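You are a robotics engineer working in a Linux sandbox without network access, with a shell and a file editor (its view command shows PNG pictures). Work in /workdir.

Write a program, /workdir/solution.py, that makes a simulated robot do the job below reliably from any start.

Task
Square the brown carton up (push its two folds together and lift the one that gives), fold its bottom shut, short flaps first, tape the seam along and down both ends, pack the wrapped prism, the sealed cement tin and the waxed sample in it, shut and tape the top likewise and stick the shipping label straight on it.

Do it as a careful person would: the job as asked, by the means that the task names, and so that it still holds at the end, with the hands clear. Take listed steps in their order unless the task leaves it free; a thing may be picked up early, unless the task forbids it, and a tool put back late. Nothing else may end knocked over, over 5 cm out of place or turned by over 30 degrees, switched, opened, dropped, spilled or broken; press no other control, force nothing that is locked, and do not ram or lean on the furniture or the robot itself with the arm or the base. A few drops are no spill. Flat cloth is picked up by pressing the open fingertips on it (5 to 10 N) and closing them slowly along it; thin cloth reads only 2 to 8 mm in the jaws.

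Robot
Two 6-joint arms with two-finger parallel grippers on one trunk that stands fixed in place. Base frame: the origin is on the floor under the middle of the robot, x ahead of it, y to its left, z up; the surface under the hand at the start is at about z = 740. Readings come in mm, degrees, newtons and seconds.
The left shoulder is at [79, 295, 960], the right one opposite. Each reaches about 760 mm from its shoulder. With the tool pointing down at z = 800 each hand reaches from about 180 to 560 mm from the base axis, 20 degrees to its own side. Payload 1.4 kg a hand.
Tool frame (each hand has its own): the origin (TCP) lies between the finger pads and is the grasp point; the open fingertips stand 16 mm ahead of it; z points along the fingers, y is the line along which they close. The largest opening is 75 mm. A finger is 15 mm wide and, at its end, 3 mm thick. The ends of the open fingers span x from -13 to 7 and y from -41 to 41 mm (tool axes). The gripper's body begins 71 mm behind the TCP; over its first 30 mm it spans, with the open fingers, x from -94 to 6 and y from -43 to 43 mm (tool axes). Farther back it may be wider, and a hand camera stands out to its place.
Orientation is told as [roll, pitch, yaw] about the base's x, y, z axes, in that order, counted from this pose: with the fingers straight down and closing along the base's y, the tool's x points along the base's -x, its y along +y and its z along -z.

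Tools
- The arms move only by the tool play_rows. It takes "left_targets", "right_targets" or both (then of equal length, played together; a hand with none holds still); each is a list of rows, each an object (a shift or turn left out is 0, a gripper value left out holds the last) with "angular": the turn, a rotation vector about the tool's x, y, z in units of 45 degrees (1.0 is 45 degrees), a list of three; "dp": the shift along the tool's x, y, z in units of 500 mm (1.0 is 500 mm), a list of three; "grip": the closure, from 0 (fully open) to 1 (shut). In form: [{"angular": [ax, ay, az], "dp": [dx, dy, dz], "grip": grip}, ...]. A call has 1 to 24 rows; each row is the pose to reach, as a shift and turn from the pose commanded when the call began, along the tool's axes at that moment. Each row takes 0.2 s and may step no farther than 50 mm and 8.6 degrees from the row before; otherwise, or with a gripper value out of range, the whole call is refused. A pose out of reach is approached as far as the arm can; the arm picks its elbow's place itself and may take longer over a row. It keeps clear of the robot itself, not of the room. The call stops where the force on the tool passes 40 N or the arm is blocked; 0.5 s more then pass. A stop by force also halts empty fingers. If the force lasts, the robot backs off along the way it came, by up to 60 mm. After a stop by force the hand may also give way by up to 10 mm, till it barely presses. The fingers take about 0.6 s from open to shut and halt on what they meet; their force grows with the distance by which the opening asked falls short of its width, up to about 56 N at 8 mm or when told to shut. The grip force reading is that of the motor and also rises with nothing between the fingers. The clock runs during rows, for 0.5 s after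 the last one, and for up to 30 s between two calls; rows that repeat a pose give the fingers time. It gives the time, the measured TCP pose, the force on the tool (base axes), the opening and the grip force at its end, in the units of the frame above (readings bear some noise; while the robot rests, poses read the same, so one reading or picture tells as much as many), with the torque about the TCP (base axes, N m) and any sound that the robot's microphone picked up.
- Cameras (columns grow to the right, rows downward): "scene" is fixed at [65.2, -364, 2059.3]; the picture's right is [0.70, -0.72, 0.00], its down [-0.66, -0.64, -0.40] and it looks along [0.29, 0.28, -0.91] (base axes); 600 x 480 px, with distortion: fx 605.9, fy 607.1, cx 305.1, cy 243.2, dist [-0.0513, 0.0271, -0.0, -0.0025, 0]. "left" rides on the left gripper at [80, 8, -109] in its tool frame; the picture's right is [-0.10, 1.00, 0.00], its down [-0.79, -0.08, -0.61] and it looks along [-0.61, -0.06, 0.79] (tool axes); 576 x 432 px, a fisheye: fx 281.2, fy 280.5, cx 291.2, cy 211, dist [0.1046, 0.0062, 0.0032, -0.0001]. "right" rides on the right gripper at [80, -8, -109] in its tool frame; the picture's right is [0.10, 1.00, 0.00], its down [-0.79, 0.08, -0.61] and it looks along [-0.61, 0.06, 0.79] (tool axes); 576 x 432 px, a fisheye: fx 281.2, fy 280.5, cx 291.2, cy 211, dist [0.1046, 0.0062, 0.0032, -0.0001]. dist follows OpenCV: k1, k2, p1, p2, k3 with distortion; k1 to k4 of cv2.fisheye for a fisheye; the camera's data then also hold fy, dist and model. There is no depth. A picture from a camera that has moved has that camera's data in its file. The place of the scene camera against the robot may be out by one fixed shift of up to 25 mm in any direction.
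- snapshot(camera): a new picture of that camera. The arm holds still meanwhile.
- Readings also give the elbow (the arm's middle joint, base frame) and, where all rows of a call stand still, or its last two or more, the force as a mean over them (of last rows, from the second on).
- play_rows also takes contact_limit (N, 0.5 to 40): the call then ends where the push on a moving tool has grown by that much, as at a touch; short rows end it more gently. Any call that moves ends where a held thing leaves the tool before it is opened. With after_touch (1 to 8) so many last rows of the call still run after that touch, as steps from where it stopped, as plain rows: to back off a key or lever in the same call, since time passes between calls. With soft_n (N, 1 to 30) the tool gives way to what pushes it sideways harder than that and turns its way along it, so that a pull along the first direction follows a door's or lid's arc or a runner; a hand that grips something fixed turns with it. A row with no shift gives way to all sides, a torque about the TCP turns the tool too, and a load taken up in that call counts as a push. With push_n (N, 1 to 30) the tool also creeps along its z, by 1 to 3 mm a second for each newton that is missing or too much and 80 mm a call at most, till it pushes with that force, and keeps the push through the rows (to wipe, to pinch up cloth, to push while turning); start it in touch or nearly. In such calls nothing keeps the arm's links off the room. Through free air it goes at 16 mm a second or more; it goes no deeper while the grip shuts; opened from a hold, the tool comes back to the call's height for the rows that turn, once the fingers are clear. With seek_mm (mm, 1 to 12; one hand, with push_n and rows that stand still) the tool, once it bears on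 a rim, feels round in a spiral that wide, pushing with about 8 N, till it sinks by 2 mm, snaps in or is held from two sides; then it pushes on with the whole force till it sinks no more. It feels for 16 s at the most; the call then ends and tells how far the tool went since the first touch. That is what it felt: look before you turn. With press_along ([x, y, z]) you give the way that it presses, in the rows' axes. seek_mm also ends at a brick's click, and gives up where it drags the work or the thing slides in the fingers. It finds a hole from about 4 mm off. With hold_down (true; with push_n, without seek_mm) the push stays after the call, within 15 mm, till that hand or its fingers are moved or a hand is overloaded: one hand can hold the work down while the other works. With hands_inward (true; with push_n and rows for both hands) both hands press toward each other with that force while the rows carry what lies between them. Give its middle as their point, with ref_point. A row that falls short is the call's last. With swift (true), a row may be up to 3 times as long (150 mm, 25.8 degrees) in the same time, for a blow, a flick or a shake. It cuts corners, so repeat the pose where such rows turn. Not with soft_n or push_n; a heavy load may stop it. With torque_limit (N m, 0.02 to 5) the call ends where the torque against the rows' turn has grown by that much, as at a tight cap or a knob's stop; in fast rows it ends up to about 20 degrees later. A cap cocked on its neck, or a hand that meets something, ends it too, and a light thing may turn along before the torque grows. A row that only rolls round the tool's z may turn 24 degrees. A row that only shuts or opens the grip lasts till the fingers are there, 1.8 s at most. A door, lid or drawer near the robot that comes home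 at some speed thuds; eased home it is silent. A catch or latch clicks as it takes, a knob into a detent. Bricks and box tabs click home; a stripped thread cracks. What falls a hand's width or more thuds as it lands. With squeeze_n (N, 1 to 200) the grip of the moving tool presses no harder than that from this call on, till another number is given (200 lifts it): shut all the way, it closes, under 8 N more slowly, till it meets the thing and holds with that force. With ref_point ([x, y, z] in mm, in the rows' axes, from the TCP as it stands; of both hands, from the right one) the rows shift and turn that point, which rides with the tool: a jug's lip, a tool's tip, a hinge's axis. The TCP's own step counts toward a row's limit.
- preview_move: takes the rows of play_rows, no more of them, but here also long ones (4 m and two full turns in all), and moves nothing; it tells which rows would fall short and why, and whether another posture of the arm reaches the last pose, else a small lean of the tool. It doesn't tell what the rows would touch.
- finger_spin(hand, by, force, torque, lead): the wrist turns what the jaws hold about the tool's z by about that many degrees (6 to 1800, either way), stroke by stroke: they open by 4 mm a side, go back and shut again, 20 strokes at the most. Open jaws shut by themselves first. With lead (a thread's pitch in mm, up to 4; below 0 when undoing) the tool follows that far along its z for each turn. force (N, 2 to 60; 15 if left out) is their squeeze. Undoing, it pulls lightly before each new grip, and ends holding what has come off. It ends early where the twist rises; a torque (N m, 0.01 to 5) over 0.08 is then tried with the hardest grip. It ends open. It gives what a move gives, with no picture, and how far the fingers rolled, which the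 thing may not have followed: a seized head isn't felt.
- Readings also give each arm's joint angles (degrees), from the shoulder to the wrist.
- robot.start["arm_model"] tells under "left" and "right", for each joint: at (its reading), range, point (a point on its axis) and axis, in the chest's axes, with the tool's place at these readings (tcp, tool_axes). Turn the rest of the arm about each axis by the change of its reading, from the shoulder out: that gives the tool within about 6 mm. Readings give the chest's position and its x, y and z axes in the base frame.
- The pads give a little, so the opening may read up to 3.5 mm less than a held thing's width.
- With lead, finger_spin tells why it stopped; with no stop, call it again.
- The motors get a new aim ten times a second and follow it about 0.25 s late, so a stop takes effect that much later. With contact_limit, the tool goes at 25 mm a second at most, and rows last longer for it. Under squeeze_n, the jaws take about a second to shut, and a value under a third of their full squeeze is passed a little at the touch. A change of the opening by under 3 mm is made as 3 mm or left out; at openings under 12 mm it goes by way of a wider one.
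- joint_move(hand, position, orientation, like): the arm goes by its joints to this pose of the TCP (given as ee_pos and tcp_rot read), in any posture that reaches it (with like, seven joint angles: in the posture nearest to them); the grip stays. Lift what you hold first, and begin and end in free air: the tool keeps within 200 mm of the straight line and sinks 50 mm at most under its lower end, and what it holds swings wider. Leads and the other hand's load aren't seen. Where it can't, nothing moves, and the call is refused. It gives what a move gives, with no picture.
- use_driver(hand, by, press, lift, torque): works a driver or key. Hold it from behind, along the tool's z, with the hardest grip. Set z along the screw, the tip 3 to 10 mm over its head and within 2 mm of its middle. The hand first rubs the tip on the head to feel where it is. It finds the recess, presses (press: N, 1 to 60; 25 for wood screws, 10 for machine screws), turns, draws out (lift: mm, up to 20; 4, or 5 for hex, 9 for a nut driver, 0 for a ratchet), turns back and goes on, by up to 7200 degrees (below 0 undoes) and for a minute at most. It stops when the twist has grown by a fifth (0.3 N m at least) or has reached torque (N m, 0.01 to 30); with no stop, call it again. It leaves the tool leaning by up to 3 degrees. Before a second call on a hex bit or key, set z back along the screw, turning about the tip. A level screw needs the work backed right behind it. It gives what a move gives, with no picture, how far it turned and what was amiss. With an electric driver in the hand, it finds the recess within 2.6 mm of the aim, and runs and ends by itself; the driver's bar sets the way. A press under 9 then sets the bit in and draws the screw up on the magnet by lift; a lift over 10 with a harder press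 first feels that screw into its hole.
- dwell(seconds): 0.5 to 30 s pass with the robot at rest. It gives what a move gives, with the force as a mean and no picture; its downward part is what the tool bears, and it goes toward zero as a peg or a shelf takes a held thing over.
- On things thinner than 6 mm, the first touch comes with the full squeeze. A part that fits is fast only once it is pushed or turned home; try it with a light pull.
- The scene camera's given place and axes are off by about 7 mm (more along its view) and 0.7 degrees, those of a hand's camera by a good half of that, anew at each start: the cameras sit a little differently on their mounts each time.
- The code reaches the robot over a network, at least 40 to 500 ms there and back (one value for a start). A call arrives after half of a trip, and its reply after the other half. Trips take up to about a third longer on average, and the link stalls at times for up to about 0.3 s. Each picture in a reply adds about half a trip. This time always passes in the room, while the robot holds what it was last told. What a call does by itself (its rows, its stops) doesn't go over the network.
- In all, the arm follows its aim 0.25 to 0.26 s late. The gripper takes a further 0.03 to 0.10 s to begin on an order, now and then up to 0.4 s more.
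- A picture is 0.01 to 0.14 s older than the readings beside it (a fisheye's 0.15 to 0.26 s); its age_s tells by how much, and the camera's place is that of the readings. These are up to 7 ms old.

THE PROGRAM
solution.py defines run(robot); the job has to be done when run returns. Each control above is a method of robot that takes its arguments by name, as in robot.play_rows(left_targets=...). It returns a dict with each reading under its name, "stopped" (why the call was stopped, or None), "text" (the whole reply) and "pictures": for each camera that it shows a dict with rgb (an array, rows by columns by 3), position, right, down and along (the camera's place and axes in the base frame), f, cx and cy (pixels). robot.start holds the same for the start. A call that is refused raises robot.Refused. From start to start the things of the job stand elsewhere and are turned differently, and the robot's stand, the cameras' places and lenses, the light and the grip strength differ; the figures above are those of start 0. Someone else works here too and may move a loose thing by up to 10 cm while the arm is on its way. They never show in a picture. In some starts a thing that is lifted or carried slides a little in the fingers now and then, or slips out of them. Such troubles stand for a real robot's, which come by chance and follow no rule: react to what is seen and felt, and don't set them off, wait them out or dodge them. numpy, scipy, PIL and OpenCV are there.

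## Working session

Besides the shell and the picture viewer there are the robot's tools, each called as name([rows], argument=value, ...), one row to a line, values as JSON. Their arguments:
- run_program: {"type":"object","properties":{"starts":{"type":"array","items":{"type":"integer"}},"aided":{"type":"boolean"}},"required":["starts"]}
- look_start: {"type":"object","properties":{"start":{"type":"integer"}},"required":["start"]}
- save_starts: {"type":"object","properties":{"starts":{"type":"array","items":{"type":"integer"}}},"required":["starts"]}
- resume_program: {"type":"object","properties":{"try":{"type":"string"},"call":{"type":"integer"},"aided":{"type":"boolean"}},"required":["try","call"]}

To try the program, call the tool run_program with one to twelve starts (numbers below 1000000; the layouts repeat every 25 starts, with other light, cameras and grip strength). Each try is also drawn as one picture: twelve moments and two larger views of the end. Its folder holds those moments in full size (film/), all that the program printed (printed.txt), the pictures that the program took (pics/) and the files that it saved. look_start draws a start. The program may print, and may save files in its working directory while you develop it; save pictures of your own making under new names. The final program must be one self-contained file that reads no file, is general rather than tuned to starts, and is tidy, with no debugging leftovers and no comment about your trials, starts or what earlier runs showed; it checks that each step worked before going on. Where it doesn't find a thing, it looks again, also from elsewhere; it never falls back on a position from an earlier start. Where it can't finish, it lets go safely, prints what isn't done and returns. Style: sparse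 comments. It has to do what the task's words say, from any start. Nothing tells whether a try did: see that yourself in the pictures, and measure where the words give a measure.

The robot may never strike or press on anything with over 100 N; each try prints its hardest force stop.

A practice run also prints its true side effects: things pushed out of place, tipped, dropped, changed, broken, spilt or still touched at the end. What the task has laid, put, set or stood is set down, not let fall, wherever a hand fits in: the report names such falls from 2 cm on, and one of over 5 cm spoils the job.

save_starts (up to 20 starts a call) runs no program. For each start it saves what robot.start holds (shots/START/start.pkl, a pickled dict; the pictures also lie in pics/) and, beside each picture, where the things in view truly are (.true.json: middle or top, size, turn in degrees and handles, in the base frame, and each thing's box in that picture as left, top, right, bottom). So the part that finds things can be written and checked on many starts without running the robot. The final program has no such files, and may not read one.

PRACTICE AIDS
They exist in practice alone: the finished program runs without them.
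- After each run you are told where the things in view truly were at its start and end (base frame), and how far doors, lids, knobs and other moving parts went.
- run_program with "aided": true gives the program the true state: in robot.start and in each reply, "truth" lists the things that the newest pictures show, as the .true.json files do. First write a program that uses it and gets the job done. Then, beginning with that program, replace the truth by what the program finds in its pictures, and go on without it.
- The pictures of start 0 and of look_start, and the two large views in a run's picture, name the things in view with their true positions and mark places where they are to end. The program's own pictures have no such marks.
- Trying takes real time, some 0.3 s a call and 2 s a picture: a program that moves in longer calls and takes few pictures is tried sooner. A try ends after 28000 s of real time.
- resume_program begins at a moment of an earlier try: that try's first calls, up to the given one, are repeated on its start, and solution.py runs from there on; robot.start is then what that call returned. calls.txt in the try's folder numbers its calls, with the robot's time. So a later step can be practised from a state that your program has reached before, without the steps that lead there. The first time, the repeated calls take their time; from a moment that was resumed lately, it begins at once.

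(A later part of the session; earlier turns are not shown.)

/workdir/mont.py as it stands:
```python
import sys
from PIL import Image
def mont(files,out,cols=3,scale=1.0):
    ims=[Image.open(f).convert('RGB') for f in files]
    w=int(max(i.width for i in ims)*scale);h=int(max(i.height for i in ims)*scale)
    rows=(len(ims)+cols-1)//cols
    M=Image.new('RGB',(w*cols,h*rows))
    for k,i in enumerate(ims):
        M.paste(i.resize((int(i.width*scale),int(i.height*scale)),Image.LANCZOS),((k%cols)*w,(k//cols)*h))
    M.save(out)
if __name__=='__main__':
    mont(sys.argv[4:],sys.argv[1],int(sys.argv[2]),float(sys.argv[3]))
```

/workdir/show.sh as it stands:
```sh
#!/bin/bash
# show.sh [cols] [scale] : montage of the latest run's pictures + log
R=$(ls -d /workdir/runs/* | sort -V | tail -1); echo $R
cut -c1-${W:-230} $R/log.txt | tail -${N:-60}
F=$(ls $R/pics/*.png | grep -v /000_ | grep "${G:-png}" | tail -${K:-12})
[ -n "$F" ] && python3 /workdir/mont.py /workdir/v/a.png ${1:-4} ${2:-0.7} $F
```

```bash
cd /workdir && cat src/60_work.py exp/e21.py
```

```text
HALF = vec(LENGTH / 2 + CARD, WIDTH / 2 + CARD, HEIGHT / 2)
RIM = HEIGHT / 2 + FLAP
LID = HEIGHT / 2 + CARD / 2


def carton_body(B, bottom=RIM, top=RIM):
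    return Box(B, (-HALF[0], -HALF[1], -bottom), (HALF[0], HALF[1], top), "carton")


def resting(xy, yaw, spin, bottom, lift=0.0):
    """The carton's pose on the table; spin 0 is upright, -90 lying with its top away, 180 upside down."""
    R = rz(yaw) @ rx(spin)
    low = abs(R[2, 1]) * HALF[1] + max(R[2, 2] * bottom, -R[2, 2] * RIM)
    return pose((xy[0], xy[1], TABLE + low + lift), R)


def heading(B):
    return atan2d(B[1, 0], B[0, 0])


def turn_track(B, xy, yaw, by, bottom):
    spin = atan2d(B[2, 1], B[2, 2])

    def track(t):
        T = resting(B[:2, 3] + t * (xy - B[:2, 3]), heading(B) + t * wrap(yaw - heading(B)), spin + t * by, bottom)
        return shifted(T, UP * 10 * sind(180 * t))
    return track


def end_hold(rig, hand, spot, track, by, bottom, things, tries=600):
    """How one fingertip can press on its end wall and spin with it all along the track."""
    times = np.linspace(0, 1, 3 + abs(round(by / 45)))
    stations = [(t, track(t)) for t in times]
    bodies = [[carton_body(B, bottom)] for _, B in stations]

    def hold(leans, roll, t, B):
        inward = -SIDE[hand] * B[:3, 0]
        lean = (leans[0] + t * (leans[1] - leans[0])) @ (np.cross(UP, inward), UP)
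        R = rotvec(lean) @ rotvec(B[:3, 0] * (roll + by * t * 1.06)) @ axes(inward, x=UP)
        return tip_on(apply(B, spot), R, inward)

    def options():
        for _ in range(tries):
            ahead = np.clip(rig.rng.uniform(0, 33) + rig.rng.normal(0, 5, 2), 0, 33)
            leans = [vec(rig.rng.uniform(4, 13), -SIDE[hand] * a) for a in ahead]
            way = functools.partial(hold, leans, rig.rng.uniform(0, 360))
            yield ahead.max() / 6, [(way(t, B), body) for (t, B), body in zip(stations, bodies)], way
    return choose(rig, hand, options(), things, 0)


def turn_over(rig, B, xy, yaw, by, bottom, things, spots, skew=0.0, squeeze=7.0):
    track = turn_track(B, xy, yaw, by, bottom)
    best = (math.inf, None)
    for cost, y, z in spots:
        if cost < best[0]:
            found = {h: end_hold(rig, h, vec(SIDE[h] * HALF[0], y - SIDE[h] * skew, z), track, by, bottom, things) for h in HANDS}
            log("hold", y, z, [round(c, 1) for c, _ in found.values()])  # dev
            best = min(best, (cost + sum(c for c, _ in found.values()), {h: f for h, (_, f) in found.items()}), key=lambda b: b[0])
    holds = best[1]
    if holds is None:
        raise Trouble("no hold for turning the carton")

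    def both(t, lift=0.0, off=0.0):
        T = shifted(track(t), UP * lift)
        return {h: shifted(holds[h](t, T), SIDE[h] * T[:3, 0] * off) for h in HANDS}

    def play(steps, rest=1):
        """Steps are (time along the track, lift, distance from the wall, squeeze)."""
        poses = [both(*step[:3]) for step in steps]
        return rig.run({h: [p[h] for p in poses] for h in HANDS}, rest=rest,
                       push={h: [-SIDE[h] * track(step[0])[:3, 0] * step[3] for step in steps] for h in HANDS})

    for h in HANDS:
        rig.travel(h, both(0, off=20)[h], things + [carton_body(B, bottom)], opening=0)
    play([(0, 0, off, 0) for off in (15, 10, 6, 3, 0, -2)] + [(0, 0, -2, squeeze * k / 4) for k in range(1, 5)])
    n = max(8, round(abs(by) / 4))
    DEV['chunk'] = DEV.get('tumble')  # dev
    play([(0, lift, -2, squeeze) for lift in (5, 12, 20, 25)] + [((k + 1) / n, 25, -2, squeeze) for k in range(n)], rest=2)
    DEV["chunk"] = 0; rig.look("scene"); log(truth_box(1))  # dev
    play([(1, lift, -2, squeeze) for lift in (20, 14, 9, 5, 2, 0, -3)] + [(1, -3, -2, squeeze * k / 4) for k in (3, 2, 1, 0)]
         + [(1, 0, off, 0) for off in (3, 8, 15, 25)])
    return track(1)


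SIDES = [vec(1, 0, 0), vec(-1, 0, 0), vec(0, 1, 0), vec(0, -1, 0)]


def flap_frame(B, end, side, angle):
    """A flap's pose: its origin in the middle of its crease, z along it to its edge, x out of its outer face."""
    out = UP * end
    at = side * (HALF - CARD / 2) + out * (HEIGHT / 2 - 0.5 - CARD * abs(side[0]))
    return B @ pose(at, axes(out * cosd(angle) - side * sind(angle), x=side * cosd(angle) + out * sind(angle)))


def flap_plates(B, end, angles=(0, 0, 0, 0), thick=CARD):
    return [Box(flap_frame(B, end, side, angle), (-thick / 2, -half, 0), (thick / 2, half, FLAP), "flap")
            for side, angle, half in zip(SIDES, angles, (72, 72, 107, 107))]


def drag_flat(rig, C, goal, things, press=5.0):
    """Slides the flat carton with a fingertip of each hand pressed on it."""
    holds = {}
    for h in HANDS:
        def hold(spot, R, t, z=0.0):
            T = blend(C, goal, t)
            return tip_on(apply(T, spot) + UP * z, T[:3, :3] @ R, -UP)

        def options():
            for _ in range(500):
                spot = vec(75 + SIDE[h] * rig.rng.uniform(90, 150), rig.rng.uniform(-95, 0), 9)
                R = leaning(rig.rng, -UP, 42)
                way = functools.partial(hold, spot, R)
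                yield (190 - abs(spot[0] - 75) - spot[1] / 3) / 10 + 8 * (1 + R[2, 2]), [way(0, 30), way(0), way(1), way(1, 30)], way
        holds[h] = choose(rig, h, options(), things, 0)[1]
        if holds[h] is None:
            raise Trouble("the flat carton is out of reach")
    for h in HANDS:
        rig.travel(h, holds[h](0, 30), things + [flat_body(C)], opening=0)
    n = math.ceil(max(gap(holds[h](0), holds[h](1))[0] for h in HANDS) / 10)
    steps = ([(0, z, 0, 0) for z in (20, 12, 6, 2, 0)] + [(0, 0, 0.5, 0), (0, 0, 1, 0), (0, 0, 1, 0.5)]
             + [(k / n, 0, 1, 1) for k in range(n + 1)] + [(1, 0, 1, 1), (1, 0, 1, 0.5), (1, 0, 1, 0), (1, 0, 0.5, 0), (1, 0, 0, 0), (1, 12, 0, 0), (1, 30, 0, 0)])

    def force(h, t, down, ahead):
        way = unit((holds[h](t + 0.01) - holds[h](t))[:3, 3])
        return -UP * press * down + way * 0.5 * press * ahead
    rig.run({h: [holds[h](t, z) for t, z, _, _ in steps] for h in HANDS},
            push={h: [force(h, t, *f) for t, _, *f in steps] for h in HANDS})


def flat_body(C):
    return Box(C, (-LENGTH / 2, -RIM, 0), (LENGTH / 2 + WIDTH, RIM, 13), "carton")


def wall_plates(B):
    return [Box(B, side * (HALF - CARD) - HALF * (1 - abs(side)), side * HALF + HALF * (1 - abs(side)), "wall") for side in SIDES]


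def fold_pair(rig, B, end, pair, angles, last, things, radius=58.0):
    """Folds two opposite flaps (0: the short ones, 1: the long ones) inward at once, so that the pushes cancel."""
    def plates(angle):
        now = list(angles)
        now[2 * pair:2 * pair + 2] = angle, angle
        return wall_plates(B) + flap_plates(B, end, now)

    def touch(side, leans, angle, off=0.0):
        F = flap_frame(B, end, side, angle)
        R = rotvec(np.cross(leans[0][:, 2], UP) * leans[1] * angle / last) @ leans[0]
        return tip_on(apply(F, (CARD / 2 + off, 0, radius)), R, -F[:3, 0]), -F[:3, 0]

    stations = [(a, off, plates(a)) for a, off in ((0, 18), (0, 0), (last / 2, 0), (last, 0))]

    def options(sign, h):
        inward = -SIDE[h] * B[:3, 0]
        side = SIDES[2 * pair] * SIDE[h] * sign
        for _ in range(500):
            R = leaning(rig.rng, inward * 0.75 - UP, 30)
            way = functools.partial(touch, side, (R, rig.rng.uniform(-20, 5)))
            yield abs(R[:, 2] @ B[:3, 1]) * 10, [(way(a, off)[0], body) for a, off, body in stations], way

    cost, ways = min((choose_pair(rig, functools.partial(options, sign), things, dict.fromkeys(HANDS, 0))
                      for sign in (1, -1)[:pair + 1]), key=lambda b: b[0])
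    log("fold", pair, cost)  # dev
    if ways is None:
        raise Trouble("the flaps are out of reach")
    for h in HANDS:
        rig.travel(h, ways[h](0, 18)[0], things + [carton_body(B)], opening=0)
    force = (2.6, 3.8)[pair]
    steps = ([(0, off, 0) for off in (12, 6, 0)] + [(a, 0, force * min(1, a / 55)) for a in np.linspace(5, last, round(last / 5))]
             + [(last, 0, force)] * 2 + [(last - a, a / 4, force * (1 - a / 55)) for a in range(5, 56, 10)])
    DEV['chunk'] = DEV.get('fold')  # dev
    rig.run({h: [ways[h](a, off)[0] for a, off, _ in steps] for h in HANDS},
            push={h: [ways[h](a, off)[1] * f for a, off, f in steps] for h in HANDS})
    DEV['chunk'] = 0  # dev
    rig.go_both(*[shifted(rig.arm[h].goal, UP * 50 + SIDE[h] * B[:3, 0] * 60) for h in HANDS])


def upright(B):
    """The standing carton's frame with z up and x to the robot's right."""
    return pose(B[:3, 3], rz(wrap(heading(B) + 90, 180) - 90))


def astride(B, hand, along, across, twist=0.0):
    """Axes of a hand that closes across the seam, leaning inward along it and away from the robot."""
    return B[:3, :3] @ rz(twist) @ rx(across) @ ry(SIDE[hand] * along) @ axes(-UP, x=(SIDE[hand], 0, 0))


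def finger_on(point, R, toward, opening, way):
    """Like tip_on, for the one finger that lies the given way from the other."""
    return shifted(tip_on(point, R, toward, -3), -R[:, 1] * np.sign(R[:, 1] @ way) * (opening / 2 + 1.5))


def on_flap(B, side, angle, u, radius, off=0.0):
    """A point on a flap's outer face, and the way into it; u counts along the carton's x or y."""
    F = flap_frame(B, 1, SIDES[side], angle)
    return apply(F, (CARD / 2 + off, 0, radius)) + B[:3, 1 - side // 2] * u, -F[:3, 0]


# The left hand's way with the far flap: it pinches and tips it, slides up it, presses it down and makes room.
# Each row: the far fingertip's place across and up, the hand's tilt and roll, the opening, the push down and toward the robot.
HOOK = np.array([(115, 14, 22, 0, 60, 3, 0), (98, 9, 28, 0, 38, 3.5, 0), (80, 1, 34, 0, 16, 5, 0), (74, 0, 42, 0, 8, 5, 0),
                 (68, 15, 40, 0, 22, 2, 1), (53, 34, 36, 0, 45, 2, 2), (44, 38, 28, 10, 56, 3, 3), (31, 23, 18, 25, 56, 6, 2.5),
                 (28, 2, 18, 40, 56, 8, 0), (28, 2, 18, 72, 56, 14, 0), (28, 2, 18, 72, 14, 20, 0)])


def shut_long_flaps(rig, B, things):
    """Both hands hold the short flaps down and the left folds the far flap; the right folds the near one; the left pins both."""
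    right, away = B[:3, 0], B[:3, 1]

    def shape(*angles):
        return wall_plates(B) + flap_plates(B, 1, angles)

    def hook(along, t):
        across, up, tilt, roll, opening, down, pull = [np.interp(t, range(len(HOOK)), column) for column in HOOK.T]
        level = atan2d(sind(tilt), sind(along) * cosd(tilt))
        roll, opening = np.interp(t, (11, 12), (roll, level)), np.interp(t, (10, 11), (opening, 56))
        R = astride(B, "left", along, tilt) @ rz(-roll)
        T = finger_on(apply(B, (-62, across, HEIGHT / 2 + up)), R, -UP, opening, away - right)
        return T, 1 - opening / 75, -UP * down - away * pull

    def press(R, side, u, radius, angle, off=0.0):
        point, into = on_flap(B, side, angle, u, radius, off)
        return tip_on(point, R, into)

    def hook_options():
        for along in range(20, 50, 3):
            way = functools.partial(hook, along)
            yield abs(along - 35) / 3, [way(0)[0], way(3)[0], (way(10)[0], shape(90, 90, 90, 0)), way(12)[0]], way

    def short_options():
        for _ in range(300):
            way = functools.partial(press, leaning(rig.rng, -right - UP, 25), 0, rig.rng.uniform(-30, 0), 45)
            yield 0, [(way(98), shape(98, 98, 40, 0))], way

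    def near_options():
        for _ in range(600):
            way = functools.partial(press, leaning(rig.rng, away - 1.3 * right - UP, 30), 3)
            yield 0, [(way(-58, -18, 0), [carton_body(B)]), (way(-10, 60, 0), [carton_body(B)]),
                      (way(-10, 56, 90), [carton_body(B, top=LID)])], way

    def play(start, end):
        poses, grips, forces = zip(*[far(t) for t in np.arange(start + 0.25, end + 0.1, 0.25)])
        rig.run({"left": poses}, {"left": list(grips)}, {"left": list(forces)})

    left = rig.arm["left"]
    far = choose(rig, "left", hook_options(), things, 40)[1]
    busy = [left.bulk(left.solve(far(t)[0])[0], 75 * (1 - far(t)[1])) for t in (0, 3, 5, 10)]
    short = choose(rig, "right", short_options(), things + busy[:2], 0)[1]
    near = choose(rig, "right", near_options(), things + busy[3:], 0)[1]
    around = things + [carton_body(B)]
    rig.travel("left", shifted(far(0)[0], UP * 105), around, opening=60)
    rig.travel("right", shifted(short(70), UP * 75), around, opening=0)
    rig.go_both(far(0)[0], short(98), mm=12, push=dict.fromkeys(HANDS, -UP * 3))
    play(0, 3)
    trace(rig, "tipped")  # dev
    rig.go("right", shifted(short(70), UP * 75))
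    rig.travel("right", near(-58, -18, 0, 15), around)
    rig.go("right", near(-58, -18, 0, 1), mm=6)
    trace(rig, "stop")  # dev
    DEV['chunk'] = 6  # dev
    play(3, 10)
    rig.go("right", near(-58, -18, 0, 15), near(-10, 60, 0, 15))
    angles = np.r_[0, 0, np.linspace(5, 90, 18)]
    rig.run({"right": [near(-10, 60 - a / 22, a) for a in angles]},
            push={"right": [on_flap(B, 3, a, 0, 0)[1] * 5.5 * min(1, a / 55) - UP * a / 45 for a in angles]})
    DEV['chunk'] = 0  # dev
    play(10, 12)
    rig.go("right", near(20, 56, 90, 40), mm=15)
    trace(rig, "pinned")  # dev
def main(rig):
    DEV['quiet']=True; rig.look('scene'); B=upright(truth_box()); TH=truth_things(); DEV['fold']=7
    shut_long_flaps(rig,B,TH); mark(rig,'long')
```

```bash
cd /workdir && cat exp/lib.py dev.py dry.py && cat src/50_sight.py
```

```text
import pickle, json, time, traceback
LOG=open('log.txt','w')
np.set_printoptions(precision=1,suppress=True,linewidth=220)
DEV={'n':0,'truth':{},'now':{},'clock':0,'views':[],'quiet':False}
def log(*a):
    print(*a,file=LOG); LOG.flush()
def dev_reply(rig,name,reply):
    DEV['n']+=1; DEV['clock']=reply.get('clock',DEV['clock']); DEV['last']=reply
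    if name in('snapshot','start'):
        DEV['now']={t['name']:t for t in reply.get('truth',[]) or []}; DEV['truth'].update(DEV['now'])
def angles():
    N=DEV['now']
    return ' '.join(f"{''.join(w[0] for w in k[13:].replace('back','Kack').split()).replace('bf','b').replace('tf','t')}={t['now']:.0f}" for k,t in sorted(N.items(),key=lambda kt:kt[0].split()[-2:][::-1]) if 'now' in t)+' '+' '.join(str(v) for k,v in N.get('brown carton',{}).items() if k in('centre','yaw','tilt'))
def dev_view(rig,view):
    view.n=DEV['n']; view.truth=DEV['now']; DEV['views'].append(view)
    if not DEV['quiet']: log(DEV['n'],'snap',view.camera,angles())
def dev_reach(arm,path):
    sp=[(arm.solve(p)[1],k) for k,p in enumerate(path) if np.ndim(p)==2]
    if sp and min(sp)[0]<0: log('!! spare',arm.hand,round(min(sp)[0],1),arm.solve(path[min(sp)[1]])[0])
def dev_moved(rig,hands,r):
    extra=[l for l in r['text'].split('\n') if l and not l.startswith(('stops so','left_','right_','clock','chest','left joints','right joints'))]
    if DEV['quiet'] and not extra: return
    def one(h):
        a=rig.arm[h]
        return f"{h[0]} {a.now[:3,3].round()} e{a.now[:3,3]-a.goal[:3,3]}/{gap(a.now,a.goal)[1]:.1f} F{a.force.round()} o{a.opening:.1f} g{r[h+'_finger_force']:.0f}"
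    log(DEV['n'],f"t{r['clock']:.0f}",' | '.join(' '.join(one(h).replace('. ',' ').replace('.]',']').split()) for h in hands),extra or '')
def truth_flat():
    tr=DEV['truth']; a,b=np.array(tr['brown carton']['centre']),np.array(tr['brown carton back wall']['pivot'])
    return pose([a[0],a[1],740],rz(atan2d(b[1]-a[1],b[0]-a[0])))
def truth_things(skip=()):
    out=[]
    for n,t in DEV['truth'].items():
        if any(s in n for s in skip): continue
        if n in('sealed cement tin','waxed sample'): out.append(Drum(t['centre'],t['size'][0]/2,780,n))
        elif n in('wrapped prism','label feeder','red tape gun','carton leaflet','shipping label'):
            s=t['size']; out.append(Box(on_table(*t['centre'][:2],t['yaw']),[-s[0]/2,-s[1]/2,0],[s[0]/2,s[1]/2,t['foot_top_z'][1]-740],n))
    return out
def check(rig,h,T,op,things):
    a=rig.arm[h]; q,sp=a.solve(T); B=a.balls(q,op)
    return round(sp),{t.name[:9]:round(room(B,[t])) for t in things if room(B,[t])<25}
def save_views():
    for v in DEV['views']: v.__dict__.pop('warm',None)
    pickle.dump([v.__dict__ for v in DEV['views']],open('views.pkl','wb'))
def state(rig):
    return {h:dict(error=a.error.round(3).tolist(),command=a.command.round(3).tolist(),aim=a.aim.round(3).tolist(),lean=a.lean.round(2).tolist(),sure=a.sure) for h,a in rig.arm.items()}|{'scene':rig.scene_error.round(5).tolist(),'truth':DEV['truth'],'n':DEV['n']}
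def mark(rig,name,**extra):
    json.dump(state(rig)|{k:np.asarray(v).tolist() for k,v in extra.items()},open(f'mark_{name}.json','w')); log('MARK',name,DEV['n'])
def restore(rig,S):
    for h,a in rig.arm.items():
        a.set_error(np.array(S[h]['error'])); a.command,a.aim,a.lean=[np.array(S[h][k]) for k in('command','aim','lean')]; a.sure=S[h]['sure']; a.aim=np.clip(a.aim,JOINT_LOW,JOINT_HIGH)
    rig.scene_error=np.array(S['scene']); DEV['truth']={**S['truth'],**DEV['truth']}; DEV['n']=S['n']
def run(robot):
    rig=Rig(robot); dev_reply(rig,'start',robot.start); DEV['n']=0
    if 'SAVED' in globals(): restore(rig,SAVED)
    try: main(rig)
    except Exception: log(traceback.format_exc()[-900:])
    save_views()
PARK={h:pose([300,-430*SIDE[h],1000],DOWN_AXES) for h in HANDS}
def aided_calibrate(rig):
    TH=truth_things()
    for h in HANDS: rig.resync(h)
    rig.go_both(PARK['left'],PARK['right'],mm=40)
    V=[rig.look('scene')]; C=truth_flat(); TH=truth_things()+[Box(pose(),(0,-900,0),(900,900,790))]
    DEV['quiet']=True
    for h in HANDS:
        for q in survey_postures(rig,h,apply(C,[75,0,10]),TH):
            rig.travel(h,q,TH,rest=2); V.append(rig.look(h))
        rig.travel(h,PARK[h],TH)
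    DEV['quiet']=False
    C,res=adjust(rig,V,C,(.3,.3,.05)); log('res',res,[a.error for a in rig.arm.values()])
    return C
def lowest(h,T,op): 
    B=moved(T,hand_balls(h,op)); return (B[:,2]-B[:,3]).min()
def torques(rig,h):
    a=rig.arm[h]; t=-jacobian(h,a.q).T@np.r_[a.force,a.moment]; log('    ',h,'lead',a.command-a.q,'tau',t)
def peek(rig,h,target,off,TH,slack=60):
    q=viewing_posture(rig,h,target,np.asarray(target)+off,TH,slack)
    if q is None: log('no view',off); return
    rig.travel(h,q,TH,rest=2); return rig.look(h)
ROLLER=vec(236,-35,0)
def gunpose(S,x,z,psi):
    R=np.column_stack([(-cosd(psi),0,-sind(psi)),(-sind(psi),0,cosd(psi)),(0,1,0)])
    return S@place((x,0,z),R,ROLLER)
def grasp(x,tilt,rev,z=0): return pose((x,0,z),ry(-tilt)@axes(-UP,x=(1 if rev else -1,0,0)))
def truth_gun():
    t=DEV['truth']['red tape gun']; return pose(t['handles'][0],rz(t['yaw']))
def tr(name): 
    t=DEV['now'].get(name); return name+' '+(' '.join(f"{k}={v}" for k,v in t.items() if k not in('name','box','size')) if t else 'unseen')
GUN_BALLS=np.array([(x,0,0,19) for x in(-50,-20,10,40,65)]+[(128+30*cosd(t),26+30*sind(t),0,33) for t in range(0,360,45)]+[(x,y,z,15) for x,y in((236,-35),(215,-20),(190,-15)) for z in(-15,15)],float)
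def hold_gun(rig,g):
    a=rig.arm['right']; a.weight=(4.2,apply(inv(g),(115,15,0))); a.load=moved(inv(g),GUN_BALLS)
def truth_box(say=0):
    N=DEV['now']; th=90
    for k in('left','right','back'):
        if f'brown carton {k} wall' in N: th=N[f'brown carton {k} wall']['now']; th=180-th if k=='back' else th
    c=75*cosd(th); W={'front':vec(-c,76.75*sind(th),0),'back':vec(c,-76.75*sind(th),0),'left':vec(-111.75,0,0),'right':vec(111.75,0,0)}; P=[];Q=[]
    for k,w in W.items():
        n='brown carton' if k=='front' else f'brown carton {k} wall'
        if n in N: P.append(w); Q.append(N[n]['centre'])
        for e,s in(('top',1),('bottom',-1)):
            n=f'brown carton {k} {e} flap'
            if n in N: P.append(w+UP*s*(50 if k in('front','back') else 46.5)); Q.append(N[n]['pivot'])
    if len(P)<3: return None
    P,Q=np.array(P),np.array(Q); R=Rotation.align_vectors(Q-Q.mean(0),P-P.mean(0))[0].as_matrix(); B=place(Q.mean(0),R,P.mean(0))
    return f"box {B[:3,3]} yaw {heading(B):.1f} spin {atan2d(B[2,1],B[2,2]):.1f} tip {math.degrees(math.asin(B[2,0])):.1f} th {th:.1f}" if say else B
def aided_square(rig,C):
    TH=truth_things()+[Box(C,(-110,-127,0),(260,127,13),'flat')]; u=C[:3,0]
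    def tip(h,s,z,tilt,op):
        R=C[:3,:3]@ry(SIDE[h]*tilt)@axes(-UP,x=(0,-1,0))
        y=-SIDE[h]*np.sign(R[:,1]@C[:3,0])*(op/2+3)
        return place(apply(C,(s,0,z)),R,(-3,y,16))
    L=lambda s,z:tip('left',s,z,35,0); R=lambda s,z,t=30:tip('right',s,z,t,10)
    rig.travel('left',L(-118,28),TH,opening=0); rig.travel('right',R(269,30),TH,opening=10)
    rig.go_both(L(-118,0),R(269,5),mm=5)
    rig.run({'left':[L(-118,3.4)]},push={'left':-UP*20+u*5},rest=2)
    def at(h,op): 
        T=rig.arm[h].now; y=-SIDE[h]*np.sign(T[:3,1]@u)*(op/2+3); return apply(inv(C)@T,(-3,y,16))
    z=at('right',10)[2]+2
    rig.go('right',R(267,z),R(248,z),mm=4); f0=0
    for f in (6,12,18,24):
        F=np.linspace(f0,f,3); zz=z+15 if f0 else z; f0=f
        rig.run({'right':[R(250,zz)]*3,'left':[L(-118,3.4)]*3},push={'right':[-u*x for x in F],'left':[-UP*20+u*(5+.6*x) for x in F]},rest=0)
        if zz==z: rig.go('right',R(250,z+15),mm=4,push=-u*f)
        rig.look('right')
        if DEV['now']['brown carton back wall']['now']<175: break
    else: raise Trouble('shut')
    log('opened at',f)
    def arc(t): return R(99+150*cosd(t),150*sind(t)+3.5,30-t*.1)
    def force(t,f): return -unit(u*(220+150*cosd(t))+UP*150*sind(t))*f
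    A=np.arange(182-DEV['now']['brown carton back wall']['now'],90,3)
    rig.run({'right':[arc(t) for t in A]},push={'right':[force(t,np.interp(t,[12,30,60,90],[14,11,8,6])) for t in A]},rest=0)
    rig.run({'right':[arc(t) for t in (91,93,95)]},push={'right':[force(90,5)-UP*f for f in(3,7,10)]},rest=1)
    rig.run({'left':[L(-118,3.4)]*2},push={'left':[-UP*10+u*2,-UP*0]}); rig.go('left',L(-150,60),shifted(L(-270,170),vec(-70,0,0)),mm=25)
    A=np.arange(99,147.1,3); rig.run({'right':[arc(t) for t in A]},push={'right':[-u*np.interp(t,[100,140],[3,0])-UP*np.interp(t,[100,120,140],[11,7,5]) for t in A]},rest=2); rig.look('right'); log(truth_box(1))
    A=np.arange(144,87,-4); rig.run({'right':[arc(t) for t in A]},push={'right':[-UP*np.interp(t,[100,140],[0,4]) for t in A]},rest=2)
    rig.go('right',shifted(arc(85),u*40+UP*40)); rig.look('scene'); log(truth_box(1))
def aided_push(rig,d):
    B=truth_box(); TH=truth_things(); u=B[:3,0]; h='left'
    R=axes(u*.55-UP,x=-u); P=lambda s:tip_on(apply(B,(-HALF[0]-6+s,55,0)),R,u,75)
    best=choose(rig,h,[(0,[(f(-10),[carton_body(B)]),f(d)],f) for t in(.5,.7,1) for sg in(-1,1) for y in(55,35) for f in[lambda s,t=t,sg=sg,y=y:tip_on(apply(B,(-HALF[0]-6+s,y,0)),axes(u*t-UP,x=u*sg),u,75)]],TH,75)
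    log('push',best[0]); P=best[1]
    rig.travel(h,P(-10),TH+[carton_body(B)],opening=75); rig.go(h,P(d),mm=10); rig.go(h,shifted(P(d-30),UP*40)); rig.look('scene'); log(truth_box(1))
def ints(v): return ' '.join(str(int(round(x))) for x in v)
def flaps(end='bottom'): return ' '.join(str(round(DEV['now'][n]['now'])) if n in DEV['now'] else '-' for k in('right','left','front','back') for n in[f'brown carton {k} {end} flap'])
def trace(rig,name=''):
    rig.look('scene'); B=truth_box()
    if B is None: return log(name,'unseen')
    log(name,DEV['n'],ints(B[:3,3]),truth_box(1).split(']')[1].replace('spin','sp'),'|',' , '.join(ints(apply(inv(B)@rig.arm[h].now,TIP))+' F '+ints(rig.arm[h].force) for h in HANDS),'|',flaps(DEV.get('end','bottom')))
DEV['trace']=trace
def aided_turn_gun(rig,xy,yaw):
    h='right'; TH=truth_things(); G=truth_gun(); G2=pose((*xy,G[2,3]),rz(yaw))
    N=choose(rig,h,[(t/3,[shifted(G@g,UP*60),G@g,blend(G,G2,.5)@g,G2@g,shifted(G2@g,UP*60)],g) for t in(0,15,30,40) for g in[grasp(18-t*.5,t,0,-4)]],[],60)[1]
    rig.travel(h,shifted(G@N,UP*60),TH,opening=60); rig.go(h,G@N,mm=12); rig.grip(h,0)
    rig.go(h,shifted(G2@N,UP*2),mm=10,deg=4); rig.grip(h,60); rig.go(h,shifted(G2@N,UP*60)); rig.look(h)
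def park(rig,TH):
    for h in HANDS: rig.travel(h,PARK[h],TH,opening=75)
import pickle,json,glob,os,sys,time
DEV={}
def log(*a): print(*a)
def dev_reply(*a): pass
dev_view=dev_reach=dev_moved=dev_reply
for _f in sorted(glob.glob('/workdir/src/[1-8]*.py')): exec(compile(open(_f).read(),_f,'exec'))
from PIL import Image
np.set_printoptions(precision=1,suppress=True,linewidth=200)
def load_view(png):
    d=json.load(open(png[:-4]+'.json')); d['rgb']=np.array(Image.open(png).convert('RGB')); return View(d)
def start_truth(s):
    T={}
    for c in ['scene','left','right']:
        for t in json.load(open(f'/workdir/shots/{s}/pics/000_{c}.true.json'))['things']: T[t['name']]=t
    return T
def tile(ims,cols,out):
    h=max(i.shape[0] for i in ims); w=max(i.shape[1] for i in ims)
    M=np.zeros((h*((len(ims)+cols-1)//cols),w*cols,3),np.uint8)
    for k,i in enumerate(ims): M[(k//cols)*h:(k//cols)*h+i.shape[0],(k%cols)*w:(k%cols)*w+i.shape[1]]=i
    Image.fromarray(M).save(out)
class FakeRobot:
    Refused=RuntimeError
    def __init__(s,n): s.start=pickle.load(open(f'/workdir/shots/{n}/start.pkl','rb'))
def load_views(run):
    out=[]
    for d in pickle.load(open(f'/workdir/runs/{run}/views.pkl','rb')):
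        v=View.__new__(View); v.__dict__.update(d); out.append(v)
    return out
def gaze(v,target,width,size=420,up=(0,0,1),marks=()):
    """undistorted look at target, `width` mm wide"""
    o=v.T[:3,3]; a=unit(np.asarray(target,float)-o); r=unit(np.cross(a,up)); d=np.cross(a,r)
    s=(np.arange(size)/size-.5)*width; P=np.asarray(target,float)+s[None,:,None]*r+s[:,None,None]*d
    im=cv2.remap(v.rgb,v.project(P).astype(np.float32),None,cv2.INTER_CUBIC)
    for m in marks:
        w=m-o; w=w*((np.asarray(target)-o)@a)/(w@a); cv2.circle(im,(int((w@r/width+.5)*size),int((w@d/width+.5)*size)),1,(0,255,0),-1)
    return im
def bright(im,g=0.7): return (255*(im/255.)**g).astype(np.uint8)
def last_run(): return sorted(os.listdir('/workdir/runs'),key=lambda r:int(r.split('_')[0]))[-1]
"""dry.py: runs solution.py (dev build with SAVED) on ideal kinematics, no physics"""
import sys,os,pickle,time
os.makedirs('/tmp/dry',exist_ok=True); os.chdir('/tmp/dry')
G={}; exec(compile(open('/workdir/solution.py').read(),'/workdir/solution.py','exec'),G); np=G['np']
class R:
    Refused=RuntimeError; start=pickle.load(open('/workdir/shots/20/start.pkl','rb'))
def play(self,steps,options):
    for h in steps[0]:
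        a=self.arm[h]; a.command,a.aim,a.lean=steps[-1][h][:3]; a.q=a.aim.copy()
        if steps[-1][h][3] is not None: a.opening=75*(1-steps[-1][h][3])
    return None,len(steps)
G['Rig'].play=play; G['Rig'].look=lambda s,c:None; G['log']=print; G['trace']=G['DEV']['trace']=lambda *a:None
rank=G['rank']
def loud(rig,hand,options,*a,**k):
    options=list(options); t=time.time(); b=rank(rig,hand,options,*a,**k); print('  rank',hand,len(options),[round(float(x[0]),1) for x in b[:4]],b and np.array(b[0][2]).round()[[0,-1]].tolist(),f'{time.time()-t:.1f}s'); return b
G['rank']=loud
rig=G['Rig'](R); G['restore'](rig,G['SAVED']); G['DEV']['now']=G['DEV']['truth']
for a in rig.arm.values(): a.q=a.aim.copy()
G['main'](rig)


# Points on the outer and inner edges of the open fingers as the left camera sees them; the right one is its mirror.
FINGER_OUTLINE = [
    (-1, [(7, -41.2, 10.2), (7, -43.7, -4.7), (7, -47.1, -16.7), (7, -51.2, -26.6), (7, -55.0, -35.6), (7, -58.8, -44.9)]),
    (1, [(1.5, -37.5, 11.8), (-5.3, -37.5, 7.2), (-11, -37.5, 1), (-16, -37.5, -5.4), (-20.7, -37.5, -12.5), (-25.6, -37.5, -19.6)]),
    (1, [(7, 40.7, 7.6), (7, 43.4, -7.4), (7, 47.2, -18.8), (7, 50.9, -27.6), (7, 54.2, -35.6), (7, 57.0, -42.4)]),
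    (-1, [(-6.9, 37.5, 23.3), (-14.2, 37.5, 17.3), (-20.7, 37.5, 10), (-26, 37.5, 1.9), (-30.7, 37.5, -6.6), (-35.2, 37.5, -15.3)])]
LENGTH, WIDTH, HEIGHT, FLAP, CARD = 220.0, 150.0, 101.0, 76.0, 3.5
ARM_DOUBT = vec(1.2, 1.2, 1.2, 3, 3, 3, 4, 4, 4, 0.6, 0.6, 0.6, 3, 3, 5, 0.4, 0.4, 0.4)
SCENE_DOUBT = vec(14, 14, 20, 0.7, 0.7, 0.7)


def warmth(view):
    """Log of red over blue: card lies near 0.85, the table near -0.3, grey things near 0."""
    if not hasattr(view, "warm"):
        rgb = view.rgb.astype(np.float32) + 8
        view.warm = cv2.GaussianBlur(np.log(rgb[..., 0] / rgb[..., 2]), (0, 0), 0.7)
    return view.warm


def across(view, points, along, outward):
    """Pixels of edge points, and the picture's unit normals there, pointing outward."""
    px = view.project(points)
    t = view.project(points + along) - px
    n = np.column_stack([-t[:, 1], t[:, 0]]) / (np.linalg.norm(t, axis=1)[:, None] + 1e-9)
    return px, n * np.where(((view.project(points + outward) - px) * n).sum(1) < 0, -1, 1)[:, None]


def card_edges(view, px, normals, reach):
    """Searches along the normals for where card gives way to something colder."""
    steps = np.arange(-reach - 3, reach + 3.01, 0.5)
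    lines = px[:, None] + normals[:, None] * steps[None, :, None]
    warm, light, seen = view.sample(lines, warmth(view)), view.sample(lines).max(-1), view.inside(lines, 2)
    a, b = np.s_[:, :-12], np.s_[:, 12:]
    fits = seen[a] & seen[b] & (warm[a] > 0.4) & (warm[b] < 0.1) & (warm[a] - warm[b] > 0.5) & (light[b] > 70)
    slope = (warm[:, 5:-7] - warm[:, 7:-5]) * fits
    return slope.max(1) > 0.06, px + normals * steps[slope.argmax(1) + 6][:, None]


def flat_outline(eye):
    """Points and outward normals of the flat carton's outline as seen from `eye`, in its own frame."""
    left, right, end, wall = -LENGTH / 2, LENGTH / 2 + WIDTH, HEIGHT / 2 + FLAP, HEIGHT / 2
    edges = [((left, -wall + 6), (left, wall - 6), (-1, 0), 7, 0), ((right, -wall + 6), (right, wall - 6), (1, 0), 13, 5)]
    for s in (-1, 1):
        edges += [((left + 10, s * end), (30, s * end), (0, s), 3.5, 0), ((50, s * end), (100, s * end), (0, s), 13, 0),
                  ((120, s * end), (right - 10, s * end), (0, s), 13, 8),
                  ((left + 3, s * (wall + 8)), (left + 3, s * (end - 8)), (-1, 0), 6, 0),
                  ((right - 3, s * (wall + 8)), (right - 3, s * (end - 8)), (1, 0), 13, 6)]
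    points, normals = [], []
    for a, b, n, top, foot in edges:
        a, b, n = vec(*a, 0), vec(*b, 0), vec(*n, 0)
        for t in np.linspace(0, 1, int(norm(b - a) / 9)):
            p = a + (b - a) * t
            points.append(p + UP * (foot if (eye - p) @ n > 0 else top))
            normals.append(n)
    return np.array(points), np.array(normals)


def finger_edges(view, hand, mount, reach):
    """Model points, found pixels and normals on the outlines of the open fingers."""
    light = np.log(cv2.GaussianBlur(view.rgb.max(2).astype(np.float32), (0, 0), 0.8) + 40)
    steps = np.arange(-reach - 1, reach + 1.01, 0.25)
    found = []
    for side, points in FINGER_OUTLINE:
        points = np.array(points) * vec(1, -SIDE[hand], 1)
        px = view.project(points, mount)
        t = np.gradient(px, axis=0)
        n = np.column_stack([-t[:, 1], t[:, 0]]) / np.linalg.norm(t, axis=1)[:, None]
        n *= np.sign(n[:, :1]) * side * -SIDE[hand]
        line = view.sample(px[:, None] + n[:, None] * steps[None, :, None], light)
        rise = line[:, 8:] - line[:, :-8]
        good = rise.max(1) > 0.12
        found.append((points[good], (px + n * steps[rise.argmax(1) + 4][:, None])[good], n[good]))
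    return [np.vstack(part) for part in zip(*found)]


def on_table(x, y, yaw):
    return pose((x, y, TABLE), rz(yaw))


def adjust(rig, views, flat, flat_doubt=(30, 30, 5)):
    """Fits the errors of both arms and of the scene camera, and the flat carton's place, to pictures of it."""
    doubt = np.r_[ARM_DOUBT, ARM_DOUBT, SCENE_DOUBT, flat_doubt]

    def settle(x):
        x = x * doubt
        rig.arm["left"].set_error(x[:18])
        rig.arm["right"].set_error(x[18:36])
        rig.scene_error = pose(x[36:39], rotvec(x[39:42]))
        for view in views:
            rig.aim_view(view)
        return flat @ pose((x[42], x[43], 0), rz(x[44]))

    def misfit(x):
        place = settle(x)
        parts = [((v.project(apply(place, p)) - px) * n).sum(1) for v, p, px, n in outlines]
        parts += [((v.project(p, v.mount @ rig.arm[v.camera].mount) - px) * n).sum(1) for v, p, px, n in fingers]
        return np.concatenate(parts)

    x = np.zeros(len(doubt))
    for reach in (60, 40, 25, 14, 8, 4, 3):
        place, outlines, fingers = settle(x), [], []
        for view in views:
            points, outward = flat_outline(apply(inv(place), view.T[:3, 3]))
            outward = outward @ place[:3, :3].T
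            px, normals = across(view, apply(place, points), np.cross(outward, UP), outward)
            good, px = card_edges(view, px, normals, reach if view.fisheye else min(reach, 8))
            outlines.append((view, points[good], px[good], normals[good]))
            if view.fisheye:
                mount = view.mount @ rig.arm[view.camera].mount
                fingers.append((view, *finger_edges(view, view.camera, mount, min(reach, 14))))
        x = robust_fit(misfit, x, max(0.8, reach / 4), 1 / max(3, reach / 2))
    left_over = float(np.median(np.abs(misfit(x))))
    return settle(x), left_over


def robust_fit(misfit, x, scale, weight, rounds=2):
    """Gauss-Newton steps on Cauchy-weighted misfits, with a unit prior on x."""
    for _ in range(rounds):
        r = misfit(x)
        J = np.column_stack([(misfit(x + d * 1e-3) - r) / 1e-3 for d in np.eye(len(x))])
        step = np.zeros(len(x))
        for _ in range(6):
            w = weight ** 2 / (1 + ((r + J @ step) / scale) ** 2)
            step = -np.linalg.solve(J.T @ (J * w[:, None]) + np.eye(len(x)), J.T @ (w * r) + x)
        x = x + step
    return x


def survey_postures(rig, hand, target, things, count=6):
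    """Unlike postures from which the hand's camera sees the target."""
    arm, found = rig.arm[hand], []
    things = things + TRUNK + [rig.other(hand).bulk()]
    for tried in range(30000):
        q = rig.rng.uniform((-35, -20, 70, -45, 50, -100), (65, 60, 140, 80, 130, 100))
        T = fk(hand, q)
        sight = target - apply(T, CAMERA_AT[hand])
        if (T[:3, :3].T @ unit(sight) @ unit((-0.45, 0, 0.9)) > cosd(16) and 200 < norm(sight) < 330 + tried / 80
                and sight[2] < -170 and room(arm.balls(q), things) > 35 and rig.unfolded(hand, q)):
            found.append(q)
        if len(found) == 40:
            break
    chosen = [arm.aim]
    while len(chosen) <= min(count, len(found)):
        chosen.append(max(found, key=lambda q: min(norm((q - c) * vec(2, 1.5, 1, 1, 1, 0.5)) for c in chosen)))
    for k in range(1, len(chosen)):
        chosen[k:] = sorted(chosen[k:], key=lambda q: reach_of(q - chosen[k - 1]))
    return chosen[1:]


def viewing_posture(rig, hand, target, eye, things, slack=60.0):
    """A free posture with the hand's camera near `eye` and the target in the clear part of its picture."""
    arm, options = rig.arm[hand], []
    things = list(things) + TRUNK + [TABLE_TOP, rig.other(hand).bulk()]
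    sight = axes((-0.35, 0.04 * SIDE[hand], 0.93), x=(1, 0, 0)).T
    for k in range(400):
        off = rig.rng.normal(0, slack * k / 400, 3)
        R = axes(np.asarray(target) - eye - off, x=(-1, 0, -1)) @ rz(rig.rng.uniform(-130, 130)) @ sight
        q, spare = arm.solve(place(eye + off, R, CAMERA_AT[hand]))
        if spare > 4:
            options.append((norm(off) + 0.04 * reach_of(q - arm.aim) + max(0, 65 - q[2]), k, q))
    for _, _, q in sorted(options):
        if rig.unfolded(hand, q) and room(arm.balls(q), things) > 20:
            return q
    return None
```

resume_program(try="056_start20", call=108, aided=true)

```text
start 20: the program ran to its end; ended at 258 s after 38 calls; force stops 0; side effects: ship carton left bottom is still touched; ship carton front bottom is still touched; ship carton back bottom is still touched; picture: runs/063_start20/film.png
truly, at the start (base frame, mm): brown carton middle [463.0, -23.0, 742.0], turned -74.0 degrees; wrapped prism middle [385.0, 274.0, 760.0], turned -79.0 degrees; brown carton inside top [420.0, -35.0, 818.0], turned -74.0 degrees; sealed cement tin middle [476.0, 202.0, 760.0], turned -155.0 degrees; waxed sample middle [526.0, 292.0, 760.0], turned -165.0 degrees; shipping label middle [624.0, 200.0, 815.0], turned -95.0 degrees; brown carton left bottom flap middle [371.0, -13.0, 748.0], turned to 0.0 degrees (shut 90.0, open 0.0); brown carton front bottom flap middle [377.0, -48.0, 742.0], turned to 0.0 degrees (shut 90.0, open 0.0); brown carton left wall middle [453.0, 11.0, 748.0], turned to 2.0 degrees (shut 90.0, open 0.0); brown carton back bottom flap middle [419.0, -191.0, 751.0], turned to 0.0 degrees (shut 90.0, open 0.0); brown carton back wall middle [505.0,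 -167.0, 751.0], turned to 178.0 degrees (shut 90.0, open 0.0); brown carton left top flap middle [534.0, 35.0, 748.0], turned to 0.0 degrees (shut 90.0, open 0.0); brown carton front top flap middle [548.0, 2.0, 742.0], turned to 0.0 degrees (shut 90.0, open 0.0); label feeder middle [650.0, 198.0, 777.0], turned -95.0 degrees; brown carton back top flap middle [590.0, -142.0, 751.0], turned to 0.0 degrees (shut 90.0, open 0.0)
truly, at the end (base frame, mm): brown carton middle [449.0, -159.0, 866.0], turned -31.0 degrees; wrapped prism middle [385.0, 274.0, 760.0], turned -79.0 degrees; brown carton inside top [488.0, -93.0, 911.0], turned -31.0 degrees; sealed cement tin middle [476.0, 202.0, 760.0], turned -155.0 degrees; waxed sample middle [526.0, 292.0, 760.0], turned -165.0 degrees; shipping label middle [624.0, 200.0, 815.0], turned -95.0 degrees; brown carton left bottom flap middle [422.0, -53.0, 914.0], turned to 88.4 degrees (shut 90.0, open 0.0); brown carton back bottom flap middle [518.0, -29.0, 955.0], turned to 8.3 degrees (shut 90.0, open 0.0); brown carton front bottom flap middle [448.0, -161.0, 955.0], turned to -2.9 degrees (shut 90.0, open 0.0); brown carton left wall middle [388.0, -35.0, 866.0], turned to 92.4 degrees (shut 90.0, open 0.0); brown carton back wall middle [521.0, -24.0, 866.0], turned to 87.6 degrees (shut 90.0, open 0.0); brown carton left top flap middle [389.0, -35.0, 782.0], turned to 1.2 degrees (shut 90.0, open 0.0); brown carton right bottom flap middle [549.0, -132.0, 926.0], turned to 70.2 degrees (shut 90.0, open 0.0); brown carton back top flap middle [521.0, -23.0, 778.0], turned to -1.1 degrees (shut 90.0, open 0.0); brown carton front top flap middle [449.0, -160.0, 778.0], turned to -0.5 degrees (shut 90.0, open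 0.0); brown carton right wall middle [581.0, -148.0, 866.0], turned to 92.4 degrees (shut 90.0, open 0.0)
truly, parts that move: brown carton left bottom flap turns from 90 (shut) to 0 (open) degrees: 0 at the start, 0 to 117.1 on the way, 88.4 at the end; brown carton front bottom flap turns from 90 (shut) to 0 (open) degrees: 0 at the start, -2.9 to 0.1 on the way, -2.9 at the end; brown carton left wall turns from 90 (shut) to 0 (open) degrees: 2 at the start, 2 to 92.4 on the way, 92.4 at the end; brown carton back bottom flap turns from 90 (shut) to 0 (open) degrees: 0 at the start, -2.9 to 36.9 on the way, 8.3 at the end; brown carton back wall turns from 90 (shut) to 0 (open) degrees: 178 at the start, 87.6 to 178 on the way, 87.6 at the end; brown carton left top flap turns from 90 (shut) to 0 (open) degrees: 0 at the start, 0 to 1.2 on the way, 1.2 at the end; brown carton front top flap turns from 90 (shut) to 0 (open) degrees: 0 at the start, -1.7 to 5.2 on the way, -0.5 at the end; brown carton back top flap turns from 90 (shut) to 0 (open) degrees: 0 at the start, -12.3 to 4.1 on the way, -1.1 at the end
```

```bash
cd /workdir && K=12 ./show.sh 4 0.6
```

```text
/workdir/runs/063_start20
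114 t218 l [500 8 933] e[0 0 0]/0.0 F[1 0 2] o8.7 g2 ['stopped in row 13 (left hand): the held thing left the tool; the commanded pose is now the measured one']
tipped 116 431 -61 866  yaw -91.8 sp 179.9 tip -0.0 th 92.1 | -62 -74 -54 F 4 -1 5 , 70 9 -46 F -1 1 0 | 100 89 0 37
stop 121 431 -62 866  yaw -91.8 sp 180.0 tip -0.0 th 92.3 | -63 -74 -54 F 4 -2 6 , -61 81 -52 F -2 -2 1 | 82 89 0 37
 123 433 -59 869  yaw -89.7 sp -178.2 tip 0.1 th 92.4 | -61 -58 -59 F 5 0 0 , -64 79 -50 F -7 -1 1 | 80 95 0 31
 125 438 -56 875  yaw -87.7 sp -173.2 tip -0.0 th 92.0 | -55 -36 -68 F 3 2 0 , -65 79 -49 F -7 -2 1 | 79 88 0 25
 127 435 -55 866  yaw -86.0 sp -180.0 tip -0.0 th 92.3 | -47 -38 -70 F 5 2 9 , -66 79 -48 F -4 -1 1 | 79 88 0 27
 129 436 -56 866  yaw -85.1 sp -180.0 tip -0.0 th 92.1 | -38 -50 -67 F 4 5 9 , -69 79 -48 F -5 -2 1 | 79 88 0 26
 131 461 -83 868  yaw -54.0 sp 179.7 tip 0.9 th 90.0 | -51 -57 -56 F 6 -2 15 , -134 36 -49 F -1 -3 1 | 75 79 0 11
 133 472 -87 868  yaw -36.1 sp 179.4 tip 1.1 th 87.4 | -58 -67 -51 F 4 -1 18 , -150 -4 -50 F -2 -1 0 | 70 80 0 -2
 135 471 -87 868  yaw -36.0 sp 179.5 tip 1.3 th 87.4 | -58 -67 -51 F 2 0 19 , -128 50 -128 F -1 0 -1 | 70 80 0 -2
 137 471 -87 868  yaw -36.0 sp 179.5 tip 1.3 th 87.4 | -58 -67 -51 F 3 0 18 , -94 31 -123 F -1 -2 0 | 70 80 0 -2
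138 t250 r [381 -60 975] e[0 0 0]/0.0 F[-0 0 0] o0.0 g40 ['stopped in row 6 (left hand): the held thing left the tool; the commanded pose is now the measured one']
 139 472 -86 869  yaw -35.1 sp 179.7 tip 1.6 th 87.7 | -55 -70 -57 F 1 1 6 , -82 19 -100 F 0 0 0 | 70 80 -1 -3
 141 477 -88 866  yaw -34.8 sp 180.0 tip 0.0 th 90.7 | -58 -70 -59 F 1 0 3 , -81 17 -50 F 0 2 4 | 70 96 -1 -3
 143 478 -88 866  yaw -34.6 sp 180.0 tip -0.0 th 91.0 | -58 -70 -59 F 2 0 1 , -80 16 -36 F -1 1 7 | 70 117 -1 -3
pinned 146 485 -91 866  yaw -30.4 sp -180.0 tip -0.0 th 92.4 | -74 -52 -54 F 2 -2 3 , -73 27 -93 F 0 1 -2 | 70 88 -3 8
MARK long 146
```

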